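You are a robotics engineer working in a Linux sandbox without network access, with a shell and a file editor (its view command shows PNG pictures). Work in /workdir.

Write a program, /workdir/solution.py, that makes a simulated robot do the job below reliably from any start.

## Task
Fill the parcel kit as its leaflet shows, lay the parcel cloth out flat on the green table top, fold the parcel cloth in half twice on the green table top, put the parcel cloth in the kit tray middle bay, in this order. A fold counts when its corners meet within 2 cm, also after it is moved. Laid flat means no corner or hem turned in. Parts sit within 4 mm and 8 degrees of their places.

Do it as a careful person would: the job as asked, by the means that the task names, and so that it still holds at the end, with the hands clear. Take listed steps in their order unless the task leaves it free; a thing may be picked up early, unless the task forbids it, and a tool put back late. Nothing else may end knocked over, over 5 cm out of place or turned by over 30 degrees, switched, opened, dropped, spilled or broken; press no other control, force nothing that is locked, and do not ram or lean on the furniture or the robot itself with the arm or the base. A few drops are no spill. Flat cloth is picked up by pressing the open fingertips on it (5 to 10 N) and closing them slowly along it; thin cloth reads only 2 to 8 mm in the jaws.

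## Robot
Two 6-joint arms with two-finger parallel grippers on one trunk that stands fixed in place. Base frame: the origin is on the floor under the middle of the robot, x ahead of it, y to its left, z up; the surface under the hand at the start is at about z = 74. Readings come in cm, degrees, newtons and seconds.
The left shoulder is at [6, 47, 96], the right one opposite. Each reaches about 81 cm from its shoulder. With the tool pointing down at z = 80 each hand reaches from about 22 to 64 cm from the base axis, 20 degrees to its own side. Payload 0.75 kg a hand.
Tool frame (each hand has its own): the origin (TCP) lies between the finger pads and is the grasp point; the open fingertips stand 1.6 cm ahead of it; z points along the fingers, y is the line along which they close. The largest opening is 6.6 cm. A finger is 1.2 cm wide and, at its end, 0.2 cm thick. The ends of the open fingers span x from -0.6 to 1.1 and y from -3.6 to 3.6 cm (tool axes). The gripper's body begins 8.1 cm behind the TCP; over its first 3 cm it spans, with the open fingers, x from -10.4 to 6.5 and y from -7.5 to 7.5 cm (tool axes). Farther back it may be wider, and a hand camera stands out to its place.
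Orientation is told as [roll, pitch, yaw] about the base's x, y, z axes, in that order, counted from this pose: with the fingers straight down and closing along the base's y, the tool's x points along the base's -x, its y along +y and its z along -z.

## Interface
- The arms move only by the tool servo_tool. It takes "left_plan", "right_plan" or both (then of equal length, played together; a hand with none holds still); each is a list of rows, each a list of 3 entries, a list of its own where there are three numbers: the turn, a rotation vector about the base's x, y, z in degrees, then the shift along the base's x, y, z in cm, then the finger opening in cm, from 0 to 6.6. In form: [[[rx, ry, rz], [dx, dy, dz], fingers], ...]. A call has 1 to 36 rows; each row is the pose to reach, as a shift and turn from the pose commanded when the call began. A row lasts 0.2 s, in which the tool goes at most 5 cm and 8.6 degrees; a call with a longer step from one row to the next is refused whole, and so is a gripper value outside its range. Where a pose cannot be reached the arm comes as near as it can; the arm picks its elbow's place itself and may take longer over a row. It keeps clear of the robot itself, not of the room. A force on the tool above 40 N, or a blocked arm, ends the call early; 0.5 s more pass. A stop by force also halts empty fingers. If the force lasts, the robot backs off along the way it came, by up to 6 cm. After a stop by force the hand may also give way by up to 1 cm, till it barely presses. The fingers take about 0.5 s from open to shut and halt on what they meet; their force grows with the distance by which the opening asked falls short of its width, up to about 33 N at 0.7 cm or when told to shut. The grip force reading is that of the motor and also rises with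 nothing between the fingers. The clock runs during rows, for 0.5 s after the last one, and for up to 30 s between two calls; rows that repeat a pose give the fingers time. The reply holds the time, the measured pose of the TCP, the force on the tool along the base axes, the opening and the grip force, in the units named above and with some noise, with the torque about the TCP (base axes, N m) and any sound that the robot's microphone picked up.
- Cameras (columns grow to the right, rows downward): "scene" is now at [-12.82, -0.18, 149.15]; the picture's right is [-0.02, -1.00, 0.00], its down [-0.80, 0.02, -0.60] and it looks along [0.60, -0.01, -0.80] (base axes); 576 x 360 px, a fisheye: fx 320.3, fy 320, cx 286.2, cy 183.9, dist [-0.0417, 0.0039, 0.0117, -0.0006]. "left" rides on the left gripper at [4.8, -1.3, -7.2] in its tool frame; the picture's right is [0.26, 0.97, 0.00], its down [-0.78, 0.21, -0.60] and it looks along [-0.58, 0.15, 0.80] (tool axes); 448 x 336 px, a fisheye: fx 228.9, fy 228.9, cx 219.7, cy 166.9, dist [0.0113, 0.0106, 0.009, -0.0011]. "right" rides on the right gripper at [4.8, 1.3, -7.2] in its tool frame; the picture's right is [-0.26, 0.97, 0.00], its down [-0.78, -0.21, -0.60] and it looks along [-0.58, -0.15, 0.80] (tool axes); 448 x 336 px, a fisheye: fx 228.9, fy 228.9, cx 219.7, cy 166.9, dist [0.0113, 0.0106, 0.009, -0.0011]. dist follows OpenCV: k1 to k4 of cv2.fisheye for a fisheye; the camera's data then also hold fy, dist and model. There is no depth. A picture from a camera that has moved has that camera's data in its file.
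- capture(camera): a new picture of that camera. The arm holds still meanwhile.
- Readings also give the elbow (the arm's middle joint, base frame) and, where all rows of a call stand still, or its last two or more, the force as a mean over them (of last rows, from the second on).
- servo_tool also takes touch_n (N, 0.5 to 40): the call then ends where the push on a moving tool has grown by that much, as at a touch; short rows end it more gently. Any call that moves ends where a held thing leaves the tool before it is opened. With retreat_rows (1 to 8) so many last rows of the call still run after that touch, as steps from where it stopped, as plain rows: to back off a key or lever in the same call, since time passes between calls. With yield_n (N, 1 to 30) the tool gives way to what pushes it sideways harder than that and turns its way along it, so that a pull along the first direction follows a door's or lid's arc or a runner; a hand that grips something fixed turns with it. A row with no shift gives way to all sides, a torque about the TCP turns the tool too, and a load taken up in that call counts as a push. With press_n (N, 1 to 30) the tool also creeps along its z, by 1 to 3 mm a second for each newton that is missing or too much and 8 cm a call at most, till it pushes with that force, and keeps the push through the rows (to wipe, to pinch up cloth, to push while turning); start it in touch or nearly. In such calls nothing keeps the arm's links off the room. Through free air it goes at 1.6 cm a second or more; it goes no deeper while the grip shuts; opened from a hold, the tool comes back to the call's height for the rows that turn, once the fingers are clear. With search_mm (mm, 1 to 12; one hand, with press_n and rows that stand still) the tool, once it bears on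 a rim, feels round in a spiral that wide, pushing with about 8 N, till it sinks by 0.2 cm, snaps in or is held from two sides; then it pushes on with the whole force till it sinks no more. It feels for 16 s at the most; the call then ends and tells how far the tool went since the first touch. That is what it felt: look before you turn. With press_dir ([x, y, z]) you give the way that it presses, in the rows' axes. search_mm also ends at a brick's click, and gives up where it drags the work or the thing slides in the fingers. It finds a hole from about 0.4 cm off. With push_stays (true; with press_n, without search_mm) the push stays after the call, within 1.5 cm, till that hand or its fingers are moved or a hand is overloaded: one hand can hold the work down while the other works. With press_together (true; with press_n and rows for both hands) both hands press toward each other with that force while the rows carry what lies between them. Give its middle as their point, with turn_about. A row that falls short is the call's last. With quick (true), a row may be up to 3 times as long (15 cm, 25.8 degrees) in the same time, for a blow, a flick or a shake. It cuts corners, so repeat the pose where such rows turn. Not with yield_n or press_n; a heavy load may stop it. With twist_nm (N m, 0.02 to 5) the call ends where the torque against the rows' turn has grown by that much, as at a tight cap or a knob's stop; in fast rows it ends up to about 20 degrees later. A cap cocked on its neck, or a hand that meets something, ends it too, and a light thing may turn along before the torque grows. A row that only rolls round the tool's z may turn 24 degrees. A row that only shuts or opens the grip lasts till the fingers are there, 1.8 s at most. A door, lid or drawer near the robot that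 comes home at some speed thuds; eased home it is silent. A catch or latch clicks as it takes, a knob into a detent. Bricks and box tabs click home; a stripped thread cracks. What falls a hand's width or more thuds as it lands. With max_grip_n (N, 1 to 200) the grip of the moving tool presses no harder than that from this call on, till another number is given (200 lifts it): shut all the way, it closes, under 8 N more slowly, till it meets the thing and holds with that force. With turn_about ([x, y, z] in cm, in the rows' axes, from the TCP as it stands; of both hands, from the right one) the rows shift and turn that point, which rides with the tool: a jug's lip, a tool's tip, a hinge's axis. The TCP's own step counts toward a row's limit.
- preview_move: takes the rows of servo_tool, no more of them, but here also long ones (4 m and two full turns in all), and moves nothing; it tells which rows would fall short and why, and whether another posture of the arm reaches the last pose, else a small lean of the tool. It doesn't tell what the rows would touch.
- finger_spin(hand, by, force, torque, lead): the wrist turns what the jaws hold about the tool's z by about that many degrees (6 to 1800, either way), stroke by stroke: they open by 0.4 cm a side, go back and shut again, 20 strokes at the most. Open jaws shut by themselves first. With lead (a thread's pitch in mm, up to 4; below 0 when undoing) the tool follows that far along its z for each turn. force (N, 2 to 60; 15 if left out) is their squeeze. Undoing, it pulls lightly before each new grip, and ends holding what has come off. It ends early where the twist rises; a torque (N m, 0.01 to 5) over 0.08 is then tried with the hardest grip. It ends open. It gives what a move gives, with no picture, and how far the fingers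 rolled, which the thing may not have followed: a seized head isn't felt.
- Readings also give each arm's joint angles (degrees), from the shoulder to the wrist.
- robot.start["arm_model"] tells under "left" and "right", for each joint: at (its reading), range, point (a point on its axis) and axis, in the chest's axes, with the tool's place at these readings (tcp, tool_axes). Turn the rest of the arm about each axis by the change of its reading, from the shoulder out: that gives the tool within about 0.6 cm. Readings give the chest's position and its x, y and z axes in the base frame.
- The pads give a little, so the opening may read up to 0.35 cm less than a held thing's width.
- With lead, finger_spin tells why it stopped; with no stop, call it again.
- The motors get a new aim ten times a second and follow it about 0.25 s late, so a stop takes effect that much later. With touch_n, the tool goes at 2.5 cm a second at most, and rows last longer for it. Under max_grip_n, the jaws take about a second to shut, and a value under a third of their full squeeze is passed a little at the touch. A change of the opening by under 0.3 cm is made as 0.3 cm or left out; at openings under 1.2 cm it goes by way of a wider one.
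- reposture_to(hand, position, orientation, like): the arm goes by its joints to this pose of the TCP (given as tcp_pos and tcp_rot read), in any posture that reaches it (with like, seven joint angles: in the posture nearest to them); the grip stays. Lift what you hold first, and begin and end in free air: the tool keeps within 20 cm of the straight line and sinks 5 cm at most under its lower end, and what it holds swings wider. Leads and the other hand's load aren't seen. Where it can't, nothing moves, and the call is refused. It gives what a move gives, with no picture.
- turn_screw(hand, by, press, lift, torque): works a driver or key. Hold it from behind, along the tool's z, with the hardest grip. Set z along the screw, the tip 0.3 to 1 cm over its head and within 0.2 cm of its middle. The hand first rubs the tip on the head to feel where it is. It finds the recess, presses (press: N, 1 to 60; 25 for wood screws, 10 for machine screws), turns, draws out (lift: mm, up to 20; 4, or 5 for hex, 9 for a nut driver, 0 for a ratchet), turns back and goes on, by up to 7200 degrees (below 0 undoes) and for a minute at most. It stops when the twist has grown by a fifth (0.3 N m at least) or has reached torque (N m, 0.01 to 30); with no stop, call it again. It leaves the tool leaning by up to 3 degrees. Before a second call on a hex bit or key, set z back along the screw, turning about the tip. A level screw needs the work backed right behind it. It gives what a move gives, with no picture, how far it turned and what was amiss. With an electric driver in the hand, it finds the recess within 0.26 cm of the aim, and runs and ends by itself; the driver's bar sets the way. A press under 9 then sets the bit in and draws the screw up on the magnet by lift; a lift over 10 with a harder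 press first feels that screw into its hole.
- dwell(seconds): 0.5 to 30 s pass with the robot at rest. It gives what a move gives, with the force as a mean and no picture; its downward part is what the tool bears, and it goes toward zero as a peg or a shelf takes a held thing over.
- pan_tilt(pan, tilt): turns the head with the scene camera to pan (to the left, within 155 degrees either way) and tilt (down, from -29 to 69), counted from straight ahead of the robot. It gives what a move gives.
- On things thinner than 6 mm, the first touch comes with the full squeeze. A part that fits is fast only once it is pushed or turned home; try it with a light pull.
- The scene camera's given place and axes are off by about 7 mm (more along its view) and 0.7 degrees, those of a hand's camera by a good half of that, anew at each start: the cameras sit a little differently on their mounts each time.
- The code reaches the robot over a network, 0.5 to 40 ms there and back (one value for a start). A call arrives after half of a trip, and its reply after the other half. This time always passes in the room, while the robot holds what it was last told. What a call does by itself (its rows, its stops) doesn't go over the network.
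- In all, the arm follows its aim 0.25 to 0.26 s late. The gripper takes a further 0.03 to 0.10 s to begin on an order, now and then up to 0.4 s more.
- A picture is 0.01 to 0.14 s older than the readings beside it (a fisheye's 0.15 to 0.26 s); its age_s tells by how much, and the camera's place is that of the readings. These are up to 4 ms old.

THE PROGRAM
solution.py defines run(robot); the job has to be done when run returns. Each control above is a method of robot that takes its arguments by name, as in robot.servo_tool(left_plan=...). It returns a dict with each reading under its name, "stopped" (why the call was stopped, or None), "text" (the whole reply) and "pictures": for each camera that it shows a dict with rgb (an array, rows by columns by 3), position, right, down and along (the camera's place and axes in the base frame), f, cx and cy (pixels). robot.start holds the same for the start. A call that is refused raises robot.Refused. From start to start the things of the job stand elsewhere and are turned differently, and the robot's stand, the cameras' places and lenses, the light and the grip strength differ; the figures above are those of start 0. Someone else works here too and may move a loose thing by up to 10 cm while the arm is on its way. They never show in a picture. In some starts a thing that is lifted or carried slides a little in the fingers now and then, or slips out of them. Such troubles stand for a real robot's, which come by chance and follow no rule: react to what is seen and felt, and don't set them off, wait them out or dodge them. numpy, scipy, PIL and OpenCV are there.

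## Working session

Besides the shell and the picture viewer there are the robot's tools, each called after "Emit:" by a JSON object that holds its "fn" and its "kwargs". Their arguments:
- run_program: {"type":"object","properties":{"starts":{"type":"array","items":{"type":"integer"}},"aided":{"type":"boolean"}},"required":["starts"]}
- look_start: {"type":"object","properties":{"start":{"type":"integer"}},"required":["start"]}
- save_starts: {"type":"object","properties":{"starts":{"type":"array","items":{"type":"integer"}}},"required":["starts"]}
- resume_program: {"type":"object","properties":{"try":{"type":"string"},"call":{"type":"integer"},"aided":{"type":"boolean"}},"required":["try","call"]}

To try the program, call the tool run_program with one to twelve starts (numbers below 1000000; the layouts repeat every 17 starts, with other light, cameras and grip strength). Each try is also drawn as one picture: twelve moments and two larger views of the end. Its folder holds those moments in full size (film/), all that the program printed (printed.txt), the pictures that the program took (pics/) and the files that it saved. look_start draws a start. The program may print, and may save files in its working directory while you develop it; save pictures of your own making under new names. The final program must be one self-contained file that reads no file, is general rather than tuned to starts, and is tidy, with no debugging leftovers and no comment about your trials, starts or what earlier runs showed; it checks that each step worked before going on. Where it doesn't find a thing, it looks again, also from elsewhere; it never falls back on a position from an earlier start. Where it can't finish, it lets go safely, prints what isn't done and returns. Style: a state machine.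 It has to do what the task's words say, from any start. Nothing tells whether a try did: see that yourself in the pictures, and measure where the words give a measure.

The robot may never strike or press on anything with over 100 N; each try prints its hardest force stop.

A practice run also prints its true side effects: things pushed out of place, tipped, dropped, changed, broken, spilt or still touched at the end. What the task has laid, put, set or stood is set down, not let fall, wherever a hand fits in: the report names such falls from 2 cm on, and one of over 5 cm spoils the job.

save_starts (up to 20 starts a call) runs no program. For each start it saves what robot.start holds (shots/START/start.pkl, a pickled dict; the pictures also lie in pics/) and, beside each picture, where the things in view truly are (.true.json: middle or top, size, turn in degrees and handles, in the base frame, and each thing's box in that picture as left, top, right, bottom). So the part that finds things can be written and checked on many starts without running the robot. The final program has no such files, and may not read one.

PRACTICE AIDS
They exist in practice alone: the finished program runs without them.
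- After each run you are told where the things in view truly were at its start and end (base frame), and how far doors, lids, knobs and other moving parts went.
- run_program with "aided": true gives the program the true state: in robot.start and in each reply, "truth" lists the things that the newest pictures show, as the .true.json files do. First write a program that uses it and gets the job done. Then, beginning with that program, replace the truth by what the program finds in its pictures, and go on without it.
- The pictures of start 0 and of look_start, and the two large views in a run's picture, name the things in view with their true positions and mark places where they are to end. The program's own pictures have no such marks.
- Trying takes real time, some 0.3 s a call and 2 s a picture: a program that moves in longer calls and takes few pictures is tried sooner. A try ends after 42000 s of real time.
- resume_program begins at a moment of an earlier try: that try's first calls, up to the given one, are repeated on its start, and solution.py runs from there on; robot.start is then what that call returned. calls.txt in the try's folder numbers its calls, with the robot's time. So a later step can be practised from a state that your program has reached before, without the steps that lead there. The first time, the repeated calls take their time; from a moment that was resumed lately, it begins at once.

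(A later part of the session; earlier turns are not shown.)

Emit:
{"fn": "run_program", "kwargs": {"starts": [17,18,19,20,21,22,24,25,26,28,29,31], "aided": true}}

```text
start 17: the program ran to its end; ended at 720 s after 369 calls; force stops 1, the hardest at 40 N; side effects: pk cloth is still touched; picture: runs/014_start17/film.png
truly, at the start (base frame, cm): black foam block middle [31.9, 47.0, 76.0], turned 25.0 degrees; pink foam block middle [37.4, 27.6, 76.0], turned -78.0 degrees; thread reel middle [31.7, 17.3, 77.1], turned -95.0 degrees; gum bottle middle [49.0, -13.1, 77.9], turned -147.0 degrees; gum bottle middle [25.4, 0.3, 77.9], turned 121.0 degrees; thread reel middle [44.3, 42.9, 77.1], turned 8.0 degrees; candle middle [20.9, 21.1, 78.2], turned -86.0 degrees; wax stick middle [23.5, 11.9, 74.8], turned -105.0 degrees; parcel seal middle [37.6, 17.2, 78.2], turned 145.0 degrees; wax stick middle [32.1, -0.3, 74.8], turned -114.0 degrees; candle middle [42.1, -8.7, 78.2], turned -118.0 degrees; parcel cloth middle [46.1, 7.1, 75.7], its own corners [[35.1, 14.5, 74.1], [46.9, 14.5, 74.1], [61.2, 4.0, 74.1], [42.1, -6.3, 74.1]], 32% lying open; green table top top [47.0, 0.0, 74.0], turned -90.0 degrees; kit tray middle bay top [34.0, -33.0, 74.4], turned -90.0 degrees; parcel kit leaflet middle [62.2, 37.2, 87.3], turned -89.0 degrees; kit tray middle [34.0, -33.0, 75.5], turned -90.0 degrees
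truly, at the end (base frame, cm): black foam block middle [33.7, -20.6, 76.4], turned 89.0 degrees; pink foam block middle [33.5, -45.5, 76.4], turned 89.0 degrees; thread reel middle [24.8, -20.6, 77.5], turned -96.0 degrees; gum bottle middle [36.6, -20.7, 78.3], turned -162.0 degrees; gum bottle middle [30.7, -20.6, 78.3], turned 61.0 degrees; thread reel middle [42.7, -20.8, 77.5], turned -77.0 degrees; candle middle [24.1, -45.3, 78.6], turned -55.0 degrees; wax stick middle [28.8, -45.3, 78.9], turned 179.0 degrees; parcel seal middle [33.5, -45.6, 78.6], turned 55.0 degrees; wax stick middle [38.2, -45.5, 78.9], turned 179.0 degrees; candle middle [42.8, -45.6, 78.6], turned -163.0 degrees; parcel cloth middle [35.5, 2.8, 94.6], its own corners [[32.9, 23.4, 108.1], [37.4, 22.8, 81.2], [34.8, -17.8, 80.1], [33.2, -18.1, 107.9]], 12% lying open; kit tray middle bay top [33.6, -33.0, 74.4], turned -91.0 degrees; kit tray middle [33.6, -33.0, 75.5], turned -91.0 degrees; parcel kit leaflet middle [62.2, 37.2, 87.3], turned -89.0 degrees
the cloth is not flat yet: it measures 23.2 by 25.9 cm
spread: the hands cannot carry the cloth that way
regain: the hands cannot carry the cloth that way
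regain: the hands cannot carry the cloth that way
regain: the hands cannot carry the cloth that way
regain: the hands cannot carry the cloth that way
regain: the hands cannot carry the cloth that way
regain: the hands cannot carry the cloth that way
regain: the hands cannot carry the cloth that way
regain: the hands cannot carry the cloth that way
Not done: the cloth is not laid flat; its first fold is not made; its second fold is not made; it is not in the middle bay
give up: the hands cannot carry the cloth that way
finish: a move was stopped: stopped in row 5 (right hand): the force on the tool passed its limit at 40 N (the readings are from after the stop); the commanded pose is now the measured one

start 18: the program ran to its end; ended at 813 s after 410 calls; force stops 0; side effects: none; picture: runs/014_start18/film.png
truly, at the start (base frame, cm): black foam block middle [43.3, 33.8, 76.0], turned 112.0 degrees; pink foam block middle [38.5, 21.0, 76.0], turned -90.0 degrees; thread reel middle [47.9, 7.9, 77.1], turned 174.0 degrees; gum bottle middle [61.9, 2.2, 77.9], turned 175.0 degrees; gum bottle middle [26.3, -19.1, 77.9], turned 176.0 degrees; thread reel middle [35.5, 4.4, 77.1], turned -180.0 degrees; candle middle [48.0, 14.8, 78.2], turned -116.0 degrees; wax stick middle [29.7, -11.0, 74.8], turned -60.0 degrees; parcel seal middle [43.2, -13.5, 78.2], turned -95.0 degrees; wax stick middle [31.2, 2.0, 74.8], turned -93.0 degrees; candle middle [49.1, -23.9, 78.2], turned -61.0 degrees; parcel cloth middle [49.8, -8.8, 75.8], its own corners [[39.7, -5.3, 74.1], [52.9, -4.4, 74.1], [65.2, -11.8, 74.1], [43.9, -18.6, 74.1]], 29% lying open; green table top top [52.0, -10.0, 74.0], turned -90.0 degrees; kit tray middle bay top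 [39.0, -43.0, 74.4], turned -90.0 degrees; kit tray middle [39.0, -43.0, 75.5], turned -90.0 degrees
truly, at the end (base frame, cm): black foam block middle [38.5, -30.8, 76.4], turned 90.0 degrees; pink foam block middle [38.7, -55.7, 76.4], turned 91.0 degrees; thread reel middle [47.4, -30.7, 77.5], turned 131.0 degrees; gum bottle middle [61.9, 2.2, 77.9], turned 175.0 degrees; gum bottle middle [35.4, -30.8, 78.3], turned 147.0 degrees; thread reel middle [29.6, -30.8, 77.5], turned 150.0 degrees; candle middle [32.7, 1.5, 75.0], turned -82.0 degrees; wax stick middle [24.5, -23.9, 74.8], turned -10.0 degrees; parcel seal middle [35.2, -19.8, 78.2], turned -95.0 degrees; wax stick middle [31.1, 6.1, 74.8], turned 29.0 degrees; candle middle [49.1, -23.9, 78.2], turned -61.0 degrees; parcel cloth middle [41.3, 3.2, 75.1], its own corners [[36.6, -17.9, 74.1], [30.9, 8.0, 75.1], [30.7, 10.4, 75.3], [48.1, 7.5, 74.1]], 37% lying open; green table top top [52.0, -10.0, 74.0], turned -90.0 degrees; kit tray middle bay top [38.6, -43.2, 74.4], turned -90.0 degrees; kit tray middle [38.6, -43.2, 75.5], turned -90.0 degrees; foam corner middle [13.6, 87.0, 75.8], turned -90.0 degrees
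Not done: the gum bottle is not in its place; the candle is not in its place; the candle is not in its place; the wax stick is not in its place; the wax stick is not in its place; the parcel seal is not in its place; the cloth is not laid flat; its first fold is not made; its second fold is not made; it is not in the middle bay
kit skipped
the cloth is not flat yet: it measures 25.1 by 17.4 cm
the cloth is not flat yet: it measures 28.0 by 36.7 cm
the cloth is not flat yet: it measures 16.9 by 18.7 cm
the cloth is not flat yet: it measures 21.8 by 28.7 cm
spread: the hands cannot carry the cloth that way
the cloth is not flat yet: it measures 16.8 by 34.0 cm
Not done: the cloth is not laid flat; its first fold is not made; its second fold is not made; it is not in the middle bay

start 19: the program ran to its end; ended at 926 s after 466 calls; force stops 0; side effects: none; picture: runs/014_start19/film.png
truly, at the start (base frame, cm): black foam block middle [32.3, 42.0, 76.0], turned 111.0 degrees; pink foam block middle [33.7, 26.3, 76.0], turned -101.0 degrees; thread reel middle [33.6, 12.0, 77.1], turned -100.0 degrees; gum bottle middle [25.6, -10.5, 77.9], turned -49.0 degrees; gum bottle middle [32.4, 3.3, 77.9], turned -4.0 degrees; thread reel middle [40.3, 15.9, 77.1], turned -24.0 degrees; candle middle [33.8, 18.0, 78.2], turned -54.0 degrees; wax stick middle [21.4, 7.4, 74.8], turned -69.0 degrees; parcel seal middle [32.8, -9.0, 78.2], turned -156.0 degrees; wax stick middle [27.4, 7.0, 74.8], turned -98.0 degrees; candle middle [40.1, -18.1, 78.2], turned -63.0 degrees; parcel cloth middle [47.6, -1.3, 75.6], its own corners [[36.9, 3.0, 74.1], [51.6, 6.9, 74.1], [60.7, -6.3, 74.1], [43.6, -14.5, 74.3]], 31% lying open; green table top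 top [47.0, -5.0, 74.0], turned -90.0 degrees; kit tray middle bay top [34.0, -38.0, 74.4], turned -90.0 degrees; kit tray middle [34.0, -38.0, 75.5], turned -90.0 degrees; parcel kit leaflet middle [61.5, 32.9, 87.3], turned -91.0 degrees
truly, at the end (base frame, cm): black foam block middle [33.8, -25.5, 76.4], turned -91.0 degrees; pink foam block middle [33.5, -50.5, 76.4], turned 89.0 degrees; thread reel middle [42.9, -25.6, 77.5], turned 95.0 degrees; gum bottle middle [36.8, -25.6, 78.3], turned -78.0 degrees; gum bottle middle [30.8, -25.4, 78.3], turned -34.0 degrees; thread reel middle [24.9, -25.4, 77.5], turned -69.0 degrees; candle middle [24.1, -50.4, 78.6], turned -143.0 degrees; wax stick middle [38.1, -50.5, 78.9], turned 179.0 degrees; parcel seal middle [33.5, -50.5, 78.6], turned 144.0 degrees; wax stick middle [28.7, -50.4, 78.9], turned 180.0 degrees; candle middle [42.9, -50.5, 78.6], turned -107.0 degrees; parcel cloth middle [32.7, -0.5, 74.3], its own corners [[38.3, -16.5, 74.1], [20.2, -14.6, 75.4], [19.0, 19.3, 75.2], [47.6, 18.9, 74.2]], 83% lying open; green table top top [47.0, -5.0, 74.0], turned -90.0 degrees; kit tray middle bay top [33.7, -38.0, 74.4], turned -91.0 degrees; kit tray middle [33.7, -38.0, 75.5], turned -91.0 degrees
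seat: the black foam block is not where it was
the cloth is not flat yet: it measures 21.3 by 23.2 cm
the cloth is not flat yet: it measures 24.6 by 26.9 cm
the cloth is not flat yet: it measures 22.7 by 26.4 cm
the cloth is not flat yet: it measures 28.1 by 38.1 cm
the cloth is not flat yet: it measures 29.8 by 28.6 cm
Not done: the cloth is not laid flat; its first fold is not made; its second fold is not made; it is not in the middle bay

start 20: the program ran to its end; ended at 904 s after 429 calls; force stops 0; side effects: none; picture: runs/014_start20/film.png
truly, at the start (base frame, cm): black foam block middle [38.5, 30.0, 76.0], turned -82.0 degrees; pink foam block middle [33.2, 17.3, 76.0], turned -87.0 degrees; thread reel middle [36.3, 5.9, 77.1], turned 78.0 degrees; gum bottle middle [35.8, -22.2, 77.9], turned -14.0 degrees; gum bottle middle [25.3, -24.5, 77.9], turned 9.0 degrees; thread reel middle [50.0, 10.5, 77.1], turned -76.0 degrees; candle middle [24.9, 7.0, 78.2], turned -88.0 degrees; wax stick middle [20.5, -5.8, 74.8], turned -104.0 degrees; parcel seal middle [35.0, -13.2, 78.2], turned -97.0 degrees; wax stick middle [29.3, -1.7, 74.8], turned -125.0 degrees; candle middle [34.7, -28.9, 78.2], turned -58.0 degrees; parcel cloth middle [48.1, -9.7, 75.9], its own corners [[36.3, -4.2, 74.1], [50.5, -5.1, 74.1], [65.4, -6.2, 74.1], [46.7, -25.4, 74.1]], 35% lying open; green table top top [47.0, -15.0, 74.0], turned -90.0 degrees; kit tray middle bay top [34.0, -48.0, 74.4], turned -90.0 degrees; kit tray middle [34.0, -48.0, 75.5], turned -90.0 degrees
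truly, at the end (base frame, cm): black foam block middle [33.6, -35.7, 76.4], turned 90.0 degrees; pink foam block middle [33.6, -60.6, 76.4], turned 90.0 degrees; thread reel middle [42.6, -35.7, 77.5], turned 46.0 degrees; gum bottle middle [30.5, -35.7, 78.3], turned -31.0 degrees; gum bottle middle [36.6, -35.8, 78.3], turned -52.0 degrees; thread reel middle [24.6, -35.7, 77.5], turned -107.0 degrees; candle middle [24.3, -60.6, 78.6], turned 166.0 degrees; wax stick middle [38.3, -60.6, 78.9], turned -179.0 degrees; parcel seal middle [33.6, -60.6, 78.6], turned -154.0 degrees; wax stick middle [28.9, -60.6, 78.9], turned -180.0 degrees; candle middle [42.9, -60.6, 78.6], turned -103.0 degrees; parcel cloth middle [35.6, 3.0, 74.2], its own corners [[22.4, 24.3, 74.5], [51.1, 22.0, 74.3], [49.6, -17.2, 74.7], [21.1, -16.7, 74.7]], 94% lying open; green table top top [47.0, -15.0, 74.0], turned -90.0 degrees; kit tray middle bay top [33.6, -48.1, 74.4], turned -90.0 degrees; kit tray middle [33.6, -48.1, 75.5], turned -90.0 degrees; folded orange t-shirt middle [30.1, 84.2, 77.5], turned -89.0 degrees
take: a move was stopped: stopped in row 6 (right hand): the held thing left the tool; the commanded pose is now the measured one
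the cloth is not flat yet: it measures 27.9 by 22.6 cm
the cloth is not flat yet: a side is not straight
the cloth is not flat yet: it measures 28.7 by 40.8 cm
the cloth is not flat yet: a side is not straight
the cloth is not flat yet: it measures 28.5 by 40.7 cm
Not done: the cloth is not laid flat; its first fold is not made; its second fold is not made; it is not in the middle bay

start 21: the program ran to its end; ended at 960 s after 502 calls; force stops 0; side effects: none; picture: runs/014_start21/film.png
truly, at the start (base frame, cm): black foam block middle [34.6, 28.5, 76.0], turned -29.0 degrees; pink foam block middle [44.1, 10.7, 76.0], turned 91.0 degrees; thread reel middle [36.7, -10.2, 77.1], turned -113.0 degrees; gum bottle middle [24.9, -26.0, 77.9], turned -90.0 degrees; gum bottle middle [37.6, -17.0, 77.9], turned 96.0 degrees; thread reel middle [46.1, -0.2, 77.1], turned 143.0 degrees; candle middle [31.5, 3.2, 78.2], turned -71.0 degrees; wax stick middle [28.0, -5.2, 74.8], turned -84.0 degrees; parcel seal middle [44.0, -33.3, 78.2], turned 18.0 degrees; wax stick middle [30.2, -17.0, 74.8], turned -86.0 degrees; candle middle [36.1, -27.7, 78.2], turned -84.0 degrees; parcel cloth middle [53.4, -18.7, 75.8], its own corners [[43.5, -16.7, 74.1], [53.2, -10.1, 74.1], [69.5, -18.0, 74.1], [50.0, -32.6, 74.2]], 32% lying open; green table top top [52.0, -20.0, 74.0], turned -90.0 degrees; kit tray middle bay top [39.0, -53.0, 74.4], turned -90.0 degrees; kit tray middle [39.0, -53.0, 75.5], turned -90.0 degrees
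truly, at the end (base frame, cm): black foam block middle [38.5, -40.5, 76.4], turned 90.0 degrees; pink foam block middle [38.1, -65.5, 76.4], turned 89.0 degrees; gum bottle middle [41.4, -40.6, 78.3], turned -90.0 degrees; gum bottle middle [35.4, -40.6, 78.3], turned 67.0 degrees; thread reel middle [29.3, -40.4, 77.5], turned 82.0 degrees; candle middle [47.5, -65.5, 78.6], turned -162.0 degrees; wax stick middle [42.8, -65.5, 78.9], turned -1.0 degrees; parcel seal middle [38.2, -65.5, 78.6], turned -28.0 degrees; wax stick middle [33.4, -65.3, 78.9], turned 179.0 degrees; candle middle [28.8, -65.4, 78.6], turned -159.0 degrees; parcel cloth middle [31.6, -1.4, 75.0], its own corners [[32.8, 10.2, 74.1], [28.1, 13.9, 74.1], [47.7, -13.9, 74.7], [27.4, -17.3, 74.1]], 47% lying open; green table top top [52.0, -20.0, 74.0], turned -90.0 degrees; kit tray middle bay top [38.3, -53.0, 74.4], turned -91.0 degrees; kit tray middle [38.3, -53.0, 75.5], turned -91.0 degrees; parcel kit leaflet middle [68.7, 14.4, 87.3], turned -92.0 degrees
the cloth is not flat yet: it measures 24.2 by 21.0 cm
the cloth is not flat yet: it measures 28.0 by 38.7 cm
the cloth is not flat yet: it measures 28.8 by 40.2 cm
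the cloth is not folded well yet: it measures 22.2 by 17.5 cm

start 22: the program ran to its end; ended at 996 s after 517 calls; force stops 0; side effects: none; picture: runs/014_start22/film.png
truly, at the start (base frame, cm): black foam block middle [33.0, 23.9, 76.0], turned -80.0 degrees; pink foam block middle [32.8, 12.7, 76.0], turned -84.0 degrees; thread reel middle [30.7, 2.5, 77.1], turned 83.0 degrees; gum bottle middle [22.6, -16.5, 77.9], turned -58.0 degrees; gum bottle middle [24.3, -25.6, 77.9], turned 27.0 degrees; thread reel middle [37.9, 34.9, 77.1], turned 47.0 degrees; candle middle [27.1, -5.0, 78.2], turned -80.0 degrees; wax stick middle [20.2, -2.3, 74.8], turned -81.0 degrees; parcel seal middle [38.4, -29.4, 78.2], turned 10.0 degrees; wax stick middle [32.7, -18.0, 74.8], turned -103.0 degrees; candle middle [28.3, -17.1, 78.2], turned -99.0 degrees; parcel cloth middle [46.9, -6.4, 76.0], its own corners [[37.2, -3.4, 74.1], [48.6, 1.3, 75.8], [61.5, -9.3, 74.1], [43.2, -18.3, 74.1]], 27% lying open; green table top top [47.0, -15.0, 74.0], turned -90.0 degrees; kit tray middle bay top [34.0, -48.0, 74.4], turned -90.0 degrees; kit tray middle [34.0, -48.0, 75.5], turned -90.0 degrees; parcel kit leaflet middle [59.1, 18.5, 87.3], turned -94.0 degrees
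truly, at the end (base frame, cm): black foam block middle [33.6, -35.7, 76.4], turned 89.0 degrees; pink foam block middle [33.2, -60.7, 76.4], turned 89.0 degrees; thread reel middle [42.7, -35.8, 77.5], turned 38.0 degrees; gum bottle middle [30.5, -35.7, 78.3], turned -88.0 degrees; gum bottle middle [36.6, -35.8, 78.3], turned -4.0 degrees; thread reel middle [24.6, -35.7, 77.5], turned -28.0 degrees; candle middle [23.8, -60.5, 78.6], turned 175.0 degrees; wax stick middle [28.5, -60.6, 78.9], turned 179.0 degrees; parcel seal middle [33.2, -60.8, 78.6], turned -51.0 degrees; wax stick middle [37.9, -60.7, 78.9], turned 90.0 degrees; candle middle [42.7, -60.8, 78.6], turned -174.0 degrees; parcel cloth middle [36.2, 0.9, 74.7], its own corners [[26.6, -13.4, 74.1], [29.1, 15.1, 74.1], [32.5, 16.1, 74.1], [28.0, -13.1, 74.1]], 39% lying open; green table top top [47.0, -15.0, 74.0], turned -90.0 degrees; kit tray middle bay top [33.5, -48.2, 74.4], turned -91.0 degrees; parcel kit leaflet middle [59.1, 18.5, 87.3], turned -94.0 degrees; kit tray middle [33.5, -48.2, 75.5], turned -91.0 degrees
wake: a move was stopped: the arm fell short
seat: the wax stick is not seen in its place
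the cloth is not flat yet: it measures 25.5 by 18.5 cm
the cloth is not flat yet: it measures 29.2 by 40.2 cm
the cloth is not folded well yet: it measures 17.1 by 30.3 cm
the cloth is not flat yet: it measures 15.4 by 29.2 cm

start 24: the program ran to its end; ended at 968 s after 470 calls; force stops 0; side effects: none; picture: runs/014_start24/film.png
truly, at the start (base frame, cm): black foam block middle [29.1, 43.4, 76.0], turned -23.0 degrees; pink foam block middle [34.2, 25.1, 76.0], turned -90.0 degrees; thread reel middle [40.8, 12.4, 77.1], turned 98.0 degrees; gum bottle middle [24.6, -5.7, 77.9], turned -103.0 degrees; gum bottle middle [32.5, 9.8, 77.9], turned 120.0 degrees; thread reel middle [59.7, 11.6, 77.1], turned 127.0 degrees; candle middle [33.5, 19.4, 78.2], turned -105.0 degrees; wax stick middle [33.8, -7.0, 74.8], turned -110.0 degrees; parcel seal middle [28.1, -11.7, 78.2], turned -44.0 degrees; wax stick middle [26.3, 6.8, 74.8], turned -66.0 degrees; candle middle [37.6, -15.5, 78.2], turned -77.0 degrees; parcel cloth middle [48.6, -4.1, 75.6], its own corners [[37.7, 1.0, 74.1], [50.1, 1.9, 74.4], [61.8, -9.3, 74.1], [43.9, -18.6, 74.1]], 32% lying open; green table top top [47.0, -5.0, 74.0], turned -90.0 degrees; kit tray middle bay top [34.0, -38.0, 74.4], turned -90.0 degrees; kit tray middle [34.0, -38.0, 75.5], turned -90.0 degrees
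truly, at the end (base frame, cm): black foam block middle [33.6, -25.7, 76.4], turned 90.0 degrees; pink foam block middle [33.3, -50.7, 76.4], turned 90.0 degrees; thread reel middle [42.6, -25.9, 77.5], turned 8.0 degrees; gum bottle middle [36.7, -25.8, 78.3], turned -104.0 degrees; gum bottle middle [30.6, -25.7, 78.3], turned 44.0 degrees; thread reel middle [24.7, -25.7, 77.5], turned 140.0 degrees; candle middle [24.0, -50.6, 78.6], turned 166.0 degrees; wax stick middle [38.1, -50.7, 78.9], turned 180.0 degrees; parcel seal middle [33.3, -50.8, 78.6], turned -119.0 degrees; wax stick middle [28.6, -50.7, 78.9], turned -180.0 degrees; candle middle [42.7, -50.6, 78.6], turned -123.0 degrees; parcel cloth middle [37.5, 2.9, 74.2], its own corners [[24.4, 24.6, 74.7], [51.8, 22.1, 75.0], [51.5, -17.4, 75.1], [22.5, -16.6, 74.9]], 93% lying open; green table top top [47.0, -5.0, 74.0], turned -90.0 degrees; kit tray middle bay top [33.5, -38.1, 74.4], turned -90.0 degrees; kit tray middle [33.5, -38.1, 75.5], turned -90.0 degrees
take: a move was stopped: stopped in row 6 (left hand): the held thing left the tool; the commanded pose is now the measured one
set down: the pink foam block has left the fingers
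seat: the gum bottle is not seen in its place
the cloth is not flat yet: it measures 27.3 by 21.1 cm
the cloth is not flat yet: it measures 27.0 by 30.7 cm
the cloth is not flat yet: it measures 29.0 by 40.4 cm
the cloth is not flat yet: it measures 28.6 by 40.0 cm
the cloth is not flat yet: it measures 28.8 by 40.5 cm
Not done: the cloth is not laid flat; its first fold is not made; its second fold is not made; it is not in the middle bay

start 25: the program ran to its end; ended at 814 s after 440 calls; force stops 0; side effects: none; picture: runs/014_start25/film.png
truly, at the start (base frame, cm): black foam block middle [35.0, 38.0, 76.0], turned 32.0 degrees; pink foam block middle [38.5, 21.0, 76.0], turned -90.0 degrees; thread reel middle [27.2, 12.9, 77.1], turned 141.0 degrees; gum bottle middle [38.2, -13.3, 77.9], turned 168.0 degrees; gum bottle middle [37.3, -5.2, 77.9], turned 167.0 degrees; thread reel middle [35.9, 1.5, 77.1], turned 98.0 degrees; candle middle [45.5, 5.7, 78.2], turned -79.0 degrees; wax stick middle [30.3, -12.7, 74.8], turned -109.0 degrees; parcel seal middle [55.1, -20.5, 78.2], turned -175.0 degrees; wax stick middle [29.9, 2.7, 74.8], turned -86.0 degrees; candle middle [40.1, -20.9, 78.2], turned -104.0 degrees; parcel cloth middle [52.0, -4.3, 75.8], its own corners [[41.2, 0.7, 74.1], [51.9, 5.8, 74.3], [65.0, -7.2, 74.1], [47.4, -17.0, 74.1]], 34% lying open; green table top top [52.0, -10.0, 74.0], turned -90.0 degrees; kit tray middle bay top [39.0, -43.0, 74.4], turned -90.0 degrees; kit tray middle [39.0, -43.0, 75.5], turned -90.0 degrees
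truly, at the end (base frame, cm): black foam block middle [38.0, -30.4, 76.4], turned 90.0 degrees; pink foam block middle [38.1, -55.3, 76.4], turned 90.0 degrees; thread reel middle [47.1, -30.4, 77.5], turned 96.0 degrees; gum bottle middle [35.1, -30.3, 78.3], turned 138.0 degrees; gum bottle middle [41.0, -30.3, 78.3], turned 121.0 degrees; thread reel middle [29.1, -30.5, 77.5], turned 66.0 degrees; candle middle [28.6, -55.4, 78.6], turned -113.0 degrees; wax stick middle [42.7, -55.4, 78.9], turned 90.0 degrees; parcel seal middle [38.1, -55.3, 78.6], turned 137.0 degrees; wax stick middle [33.3, -55.4, 78.9], turned 90.0 degrees; candle middle [47.4, -55.3, 78.6], turned -153.0 degrees; parcel cloth middle [32.4, 3.3, 74.7], its own corners [[49.4, -14.9, 74.8], [20.8, -15.5, 74.3], [28.1, 22.0, 75.9], [40.0, 22.7, 75.5]], 70% lying open; green table top top [52.0, -10.0, 74.0], turned -90.0 degrees; kit tray middle bay top [38.0, -42.8, 74.4], turned -90.0 degrees; kit tray middle [38.0, -42.8, 75.5], turned -90.0 degrees; foam corner middle [13.6, 87.0, 75.8], turned -90.0 degrees
the cloth is not flat yet: it measures 26.1 by 22.6 cm
spread: a move was stopped: stopped in row 4 (right hand): the held thing left the tool; the commanded pose is now the measured one
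the cloth is not flat yet: it measures 18.4 by 23.4 cm
the cloth is not flat yet: it measures 15.1 by 26.5 cm
the cloth is not flat yet: it measures 20.1 by 47.0 cm
the cloth is not flat yet: it measures 26.7 by 38.0 cm
Not done: the cloth is not laid flat; its first fold is not made; its second fold is not made; it is not in the middle bay

start 26: the program ran to its end; ended at 711 s after 344 calls; force stops 0; side effects: pk cloth is still touched; picture: runs/014_start26/film.png
truly, at the start (base frame, cm): black foam block middle [39.8, 39.0, 76.0], turned -128.0 degrees; pink foam block middle [40.4, 19.7, 76.0], turned -96.0 degrees; thread reel middle [48.9, 9.9, 77.1], turned 78.0 degrees; gum bottle middle [37.4, -6.2, 77.9], turned 77.0 degrees; gum bottle middle [50.2, -22.4, 77.9], turned 64.0 degrees; thread reel middle [41.6, 9.4, 77.1], turned 179.0 degrees; candle middle [25.7, 10.6, 78.2], turned -56.0 degrees; wax stick middle [25.2, -4.3, 74.8], turned -90.0 degrees; parcel seal middle [40.7, -17.0, 78.2], turned -89.0 degrees; wax stick middle [32.6, 2.6, 74.8], turned -96.0 degrees; candle middle [41.1, -24.7, 78.2], turned -102.0 degrees; parcel cloth middle [48.9, -4.5, 75.9], its own corners [[39.8, -1.4, 74.1], [52.1, 0.6, 74.1], [63.4, -6.4, 74.1], [46.3, -16.3, 74.1]], 28% lying open; kit tray middle bay top [39.0, -43.0, 74.4], turned -90.0 degrees; kit tray middle [39.0, -43.0, 75.5], turned -90.0 degrees; parcel kit leaflet middle [66.9, 23.3, 87.3], turned -86.0 degrees
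truly, at the end (base frame, cm): black foam block middle [40.5, -32.5, 76.4], turned -91.0 degrees; pink foam block middle [40.0, -57.3, 76.4], turned 89.0 degrees; thread reel middle [49.5, -32.5, 77.5], turned -67.0 degrees; gum bottle middle [37.5, -32.4, 78.3], turned 44.0 degrees; gum bottle middle [43.5, -32.6, 78.3], turned 165.0 degrees; thread reel middle [31.6, -32.4, 77.5], turned 76.0 degrees; candle middle [49.3, -57.4, 78.6], turned -130.0 degrees; wax stick middle [25.2, -4.3, 74.8], turned 1.0 degrees; parcel seal middle [29.7, -19.9, 78.2], turned -90.0 degrees; wax stick middle [32.6, 2.6, 74.8], turned -96.0 degrees; candle middle [22.6, -58.5, 75.0], turned -110.0 degrees; parcel cloth middle [26.9, 58.4, 85.1], its own corners [[26.7, 56.9, 105.3], [24.6, 55.3, 89.1], [35.1, 54.8, 62.6], [21.1, 62.3, 67.7]], 8% lying open; green table top top [52.0, -10.0, 74.0], turned -90.0 degrees; kit tray middle bay top [40.2, -44.9, 74.4], turned -91.0 degrees; kit tray middle [40.2, -44.9, 75.5], turned -91.0 degrees; foam corner middle [13.6, 87.0, 75.8], turned -90.0 degrees
take: the candle is not where it was
set down: no free spot for the candle
set down: no free spot for the candle
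set down: no free spot for the candle
set down: no free spot for the candle
Not done: the candle is not in its place; the wax stick is not in its place; the wax stick is not in its place; the parcel seal is not in its place; the cloth is not laid flat; its first fold is not made; its second fold is not made; it is not in the middle bay
kit skipped
the cloth is not flat yet: it measures 26.9 by 18.6 cm
spread: the hands cannot carry the cloth that way
regain: the hands cannot carry the cloth that way
regain: the hands cannot carry the cloth that way
regain: the hands cannot carry the cloth that way
regain: the hands cannot carry the cloth that way
regain: the hands cannot carry the cloth that way
regain: the hands cannot carry the cloth that way
regain: the hands cannot carry the cloth that way
regain: the hands cannot carry the cloth that way
regain: the hands cannot carry the cloth that way
Not done: the cloth is not laid flat; its first fold is not made; its second fold is not made; it is not in the middle bay
give up: the hands cannot carry the cloth that way

start 28: the program ran to its end; ended at 1201 s after 512 calls; force stops 0; side effects: none; picture: runs/014_start28/film.png
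truly, at the start (base frame, cm): black foam block middle [33.5, 30.0, 76.0], turned -90.0 degrees; pink foam block middle [36.2, 21.1, 76.0], turned 98.0 degrees; thread reel middle [32.5, 5.2, 77.1], turned -93.0 degrees; gum bottle middle [29.4, -13.0, 77.9], turned -72.0 degrees; gum bottle middle [45.1, 9.7, 77.9], turned -1.0 degrees; thread reel middle [24.0, 37.1, 77.1], turned -99.0 degrees; candle middle [27.5, 9.8, 78.2], turned -103.0 degrees; wax stick middle [21.8, 3.1, 74.8], turned -106.0 degrees; parcel seal middle [41.5, -20.5, 78.2], turned -51.0 degrees; wax stick middle [27.5, -4.1, 74.8], turned -104.0 degrees; candle middle [37.5, -10.3, 78.2], turned -121.0 degrees; parcel cloth middle [46.1, -7.1, 75.7], its own corners [[36.6, -1.2, 74.1], [50.0, -3.1, 74.1], [62.5, -6.7, 74.1], [42.9, -20.1, 74.1]], 31% lying open; green table top top [47.0, -10.0, 74.0], turned -90.0 degrees; kit tray middle bay top [34.0, -43.0, 74.4], turned -90.0 degrees; kit tray middle [34.0, -43.0, 75.5], turned -90.0 degrees; parcel kit leaflet middle [62.6, 28.1, 87.3], turned -96.0 degrees
truly, at the end (base frame, cm): black foam block middle [33.8, -30.5, 76.4], turned 89.0 degrees; pink foam block middle [33.6, -55.4, 76.4], turned -90.0 degrees; thread reel middle [42.6, -30.6, 77.5], turned -147.0 degrees; gum bottle middle [36.7, -30.5, 78.3], turned -129.0 degrees; gum bottle middle [32.8, -30.5, 80.9], turned -71.0 degrees; thread reel middle [24.8, -30.4, 77.5], turned -114.0 degrees; candle middle [26.5, 9.9, 78.2], turned -101.0 degrees; wax stick middle [21.8, 3.1, 74.8], turned -106.0 degrees; parcel seal middle [41.5, -20.5, 78.2], turned -51.0 degrees; wax stick middle [26.9, -4.1, 74.8], turned 172.0 degrees; parcel cloth middle [37.2, -1.3, 74.5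], its own corners [[47.2, 23.1, 74.7], [47.3, -2.9, 74.1], [19.1, -19.1, 74.1], [48.3, -15.9, 74.3]], 60% lying open; green table top top [47.0, -10.0, 74.0], turned -90.0 degrees; kit tray middle bay top [33.6, -43.0, 74.4], turned -90.0 degrees; kit tray middle [33.6, -43.0, 75.5], turned -90.0 degrees; folded orange t-shirt middle [30.1, 89.2, 77.5], turned -89.0 degrees; folded orange t-shirt middle [29.7, 88.8, 75.4], turned -91.0 degrees
seat: the gum bottle is not seen in its place
take: no gum bottle is in sight
take: no gum bottle is in sight
take: no gum bottle is in sight
Not done: the gum bottle is not in its place; the candle is not in its place; the candle is not in its place; the wax stick is not in its place; the wax stick is not in its place; the parcel seal is not in its place; the cloth is not laid flat; its first fold is not made; its second fold is not made; it is not in the middle bay
kit skipped
the cloth is not flat yet: it measures 26.2 by 21.7 cm
spread: the hands cannot carry the cloth that way
the cloth is not flat yet: it measures 15.8 by 45.8 cm
the cloth is not flat yet: it measures 18.6 by 49.4 cm
the cloth is not flat yet: it measures 29.7 by 43.0 cm
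the cloth is not flat yet: it measures 28.3 by 39.7 cm
Not done: the cloth is not laid flat; its first fold is not made; its second fold is not made; it is not in the middle bay

start 29: the program ran to its end; ended at 1134 s after 565 calls; force stops 0; side effects: none; picture: runs/014_start29/film.png
truly, at the start (base frame, cm): black foam block middle [45.0, 39.2, 76.0], turned -116.0 degrees; pink foam block middle [42.1, 23.9, 76.0], turned 91.0 degrees; thread reel middle [30.2, 8.1, 77.1], turned 162.0 degrees; gum bottle middle [25.1, -11.0, 77.9], turned -71.0 degrees; gum bottle middle [31.2, 15.9, 77.9], turned 106.0 degrees; thread reel middle [48.7, 12.5, 77.1], turned -43.0 degrees; candle middle [40.6, 12.1, 78.2], turned -106.0 degrees; wax stick middle [37.6, 1.9, 74.8], turned -92.0 degrees; parcel seal middle [50.5, -19.6, 78.2], turned -143.0 degrees; wax stick middle [33.3, -5.6, 74.8], turned -87.0 degrees; candle middle [38.4, -19.1, 78.2], turned -88.0 degrees; parcel cloth middle [54.6, -5.9, 75.7], its own corners [[46.3, 1.2, 74.1], [58.4, -0.5, 74.1], [68.8, -11.8, 74.1], [47.3, -19.0, 74.1]], 33% lying open; green table top top [52.0, -10.0, 74.0], turned -90.0 degrees; kit tray middle bay top [39.0, -43.0, 74.4], turned -90.0 degrees; kit tray middle [39.0, -43.0, 75.5], turned -90.0 degrees
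truly, at the end (base frame, cm): black foam block middle [38.4, -30.7, 76.4], turned 90.0 degrees; pink foam block middle [38.4, -55.7, 76.4], turned -90.0 degrees; thread reel middle [47.3, -30.7, 77.5], turned 116.0 degrees; gum bottle middle [41.3, -30.6, 78.3], turned -131.0 degrees; gum bottle middle [35.4, -30.8, 78.3], turned 17.0 degrees; thread reel middle [29.3, -30.8, 77.5], turned -102.0 degrees; candle middle [29.1, -55.6, 78.6], turned -137.0 degrees; wax stick middle [33.8, -55.6, 78.9], turned -90.0 degrees; parcel seal middle [38.3, -55.7, 78.6], turned -27.0 degrees; parcel cloth middle [30.8, 2.9, 75.0], its own corners [[24.0, -9.8, 74.1], [25.1, -10.0, 75.0], [29.9, 9.0, 74.1], [32.8, 11.7, 74.3]], 28% lying open; green table top top [52.0, -10.0, 74.0], turned -90.0 degrees; kit tray middle bay top [38.5, -43.1, 74.4], turned -90.0 degrees; kit tray middle [38.5, -43.1, 75.5], turned -90.0 degrees
seat: the parcel seal does not go in
seat: the parcel seal does not go in
the cloth is not flat yet: it measures 21.9 by 25.3 cm
the cloth is not flat yet: it measures 28.1 by 40.3 cm
the cloth is not flat yet: it measures 29.2 by 40.3 cm
the cloth is not folded well yet: it measures 24.7 by 14.8 cm

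start 31: the program ran to its end; ended at 1125 s after 585 calls; force stops 0; side effects: none; picture: runs/014_start31/film.png
truly, at the start (base frame, cm): black foam block middle [33.9, 39.2, 76.0], turned -18.0 degrees; pink foam block middle [40.1, 20.0, 76.0], turned -93.0 degrees; thread reel middle [35.8, 2.8, 77.1], turned 96.0 degrees; gum bottle middle [40.6, -11.8, 77.9], turned 53.0 degrees; gum bottle middle [50.0, -21.5, 77.9], turned 114.0 degrees; thread reel middle [50.4, 6.5, 77.1], turned 137.0 degrees; candle middle [30.1, 11.3, 78.2], turned -57.0 degrees; wax stick middle [29.9, -12.8, 74.8], turned -119.0 degrees; parcel seal middle [26.5, -23.3, 78.2], turned -70.0 degrees; wax stick middle [30.3, -1.2, 74.8], turned -88.0 degrees; candle middle [37.7, -18.4, 78.2], turned -79.0 degrees; parcel cloth middle [45.9, -5.6, 75.7], its own corners [[37.1, -0.6, 74.1], [49.9, 1.9, 75.1], [62.4, -4.8, 74.1], [40.7, -17.6, 74.4]], 31% lying open; green table top top [52.0, -10.0, 74.0], turned -90.0 degrees; kit tray middle bay top [39.0, -43.0, 74.4], turned -90.0 degrees; kit tray middle [39.0, -43.0, 75.5], turned -90.0 degrees; parcel kit leaflet middle [67.7, 24.4, 87.3], turned -91.0 degrees
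truly, at the end (base frame, cm): black foam block middle [38.4, -30.6, 76.4], turned -90.0 degrees; pink foam block middle [38.7, -55.6, 76.4], turned 91.0 degrees; thread reel middle [29.5, -30.7, 77.5], turned 67.0 degrees; gum bottle middle [35.3, -30.7, 78.3], turned 22.0 degrees; gum bottle middle [41.4, -30.6, 78.3], turned 99.0 degrees; thread reel middle [47.4, -30.6, 77.5], turned 92.0 degrees; candle middle [29.3, -55.7, 78.6], turned -173.0 degrees; parcel seal middle [38.8, -55.6, 78.6], turned 140.0 degrees; wax stick middle [34.1, -55.7, 78.9], turned 91.0 degrees; parcel cloth middle [33.1, 2.7, 75.0], its own corners [[37.1, 13.6, 74.1], [39.8, -9.6, 74.1], [37.0, -11.5, 74.1], [37.0, 9.4, 74.1]], 39% lying open; kit tray middle bay top [38.6, -43.1, 74.4], turned -90.0 degrees; kit tray middle [38.6, -43.1, 75.5], turned -90.0 degrees; parcel kit leaflet middle [67.7, 24.4, 87.3], turned -91.0 degrees
calibrate: the left camera's sightings do not agree
seat: the wax stick is not seen in its place
the cloth is not flat yet: it measures 23.6 by 20.5 cm
fold: a move was stopped: the arm fell short
the cloth is not folded well yet: it measures 15.1 by 20.1 cm
the cloth is not flat yet: it measures 14.8 by 20.5 cm
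the cloth is not flat yet: it measures 27.5 by 19.7 cm
```

```bash
cd /workdir; for s in 17 18 19 20 21 22 24 25 26 28 29 31; do echo "== $s $(grep -h 'REAL MIN\|TIME UP\|BIAS' runs/014_start$s/log.txt | tr '\n' ' ') first inspect: $(grep -m1 'STATE inspect' runs/014_start$s/log.txt | cut -c1-12)"; done; grep -h EXCEPTION runs/014_*/log.txt | head -3; cat dev/m.py
```

```text
== 17 [35 69] BIAS 9 0.49 [-0.36  0.18] [369 720] REAL MIN 48.20  first inspect: [339 665] ST
== 18 [35 70] BIAS 9 0.57 [0.74 0.5 ] [410 813] REAL MIN 111.90  first inspect: [237 443] ST
== 19 [35 68] BIAS 9 0.53 [0.65 0.32] [466 926] REAL MIN 95.22  first inspect: [320 621] ST
== 20 [35 70] BIAS 8 -0.47 [-0.05 -0.06] [429 904] REAL MIN 92.10  first inspect: [296 584] ST
== 21 [35 69] BIAS 9 0.40 [ 0.12 -0.  ] [502 960] TIME UP [502 960] REAL MIN 119.03  first inspect: [285 532] ST
== 22 [36 70] BIAS 9 0.31 [ 0.23 -0.01] [517 996] TIME UP [517 996] REAL MIN 117.10  first inspect: [330 621] ST
== 24 [35 68] BIAS 9 -0.61 [-0.03 -0.13] [470 968] REAL MIN 88.53  first inspect: [333 662] ST
== 25 [35 70] BIAS 9 -0.61 [-0.19 -0.4 ] [440 814] REAL MIN 86.47  first inspect: [295 547] ST
== 26 [35 68] BIAS 9 0.49 [0.08 0.15] [344 711] REAL MIN 53.07  first inspect: [304 641] ST
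== 28 [36 70] BIAS 9 -0.23 [-0.46  0.01] [512 1201] REAL MIN 100.20  first inspect: [373 909] ST
== 29 [35 70] BIAS 9 -0.61 [ 0.28 -0.15] [565 1134] TIME UP [565 1134] REAL MIN 120.98  first inspect: [377 704] ST
== 31 [79 180] BIAS 9 0.26 [-0.4  -0.06] [585 1125] TIME UP [585 1125] REAL MIN 117.36  first inspect: [391 737] ST
# usage: m.py run cols scale pattern...   montage of dbg pictures
import sys,glob; sys.path.insert(0,'/workdir/dev')
from cam import *
run,cols,scale=sys.argv[1],int(sys.argv[2]),float(sys.argv[3])
fs=[f for p in sys.argv[4:] for f in sorted(glob.glob(f'/workdir/runs/{run}/{p}' if '/' in p else f'/workdir/runs/{run}/dbg/*{p}*'))]
mont([np.array(Image.open(f).convert('RGB')) for f in fs],cols,'/workdir/pics/a.png',scale,[f.split('/')[-3][-8:]+' '+f.split('/')[-1] for f in fs]);print(len(fs))
```

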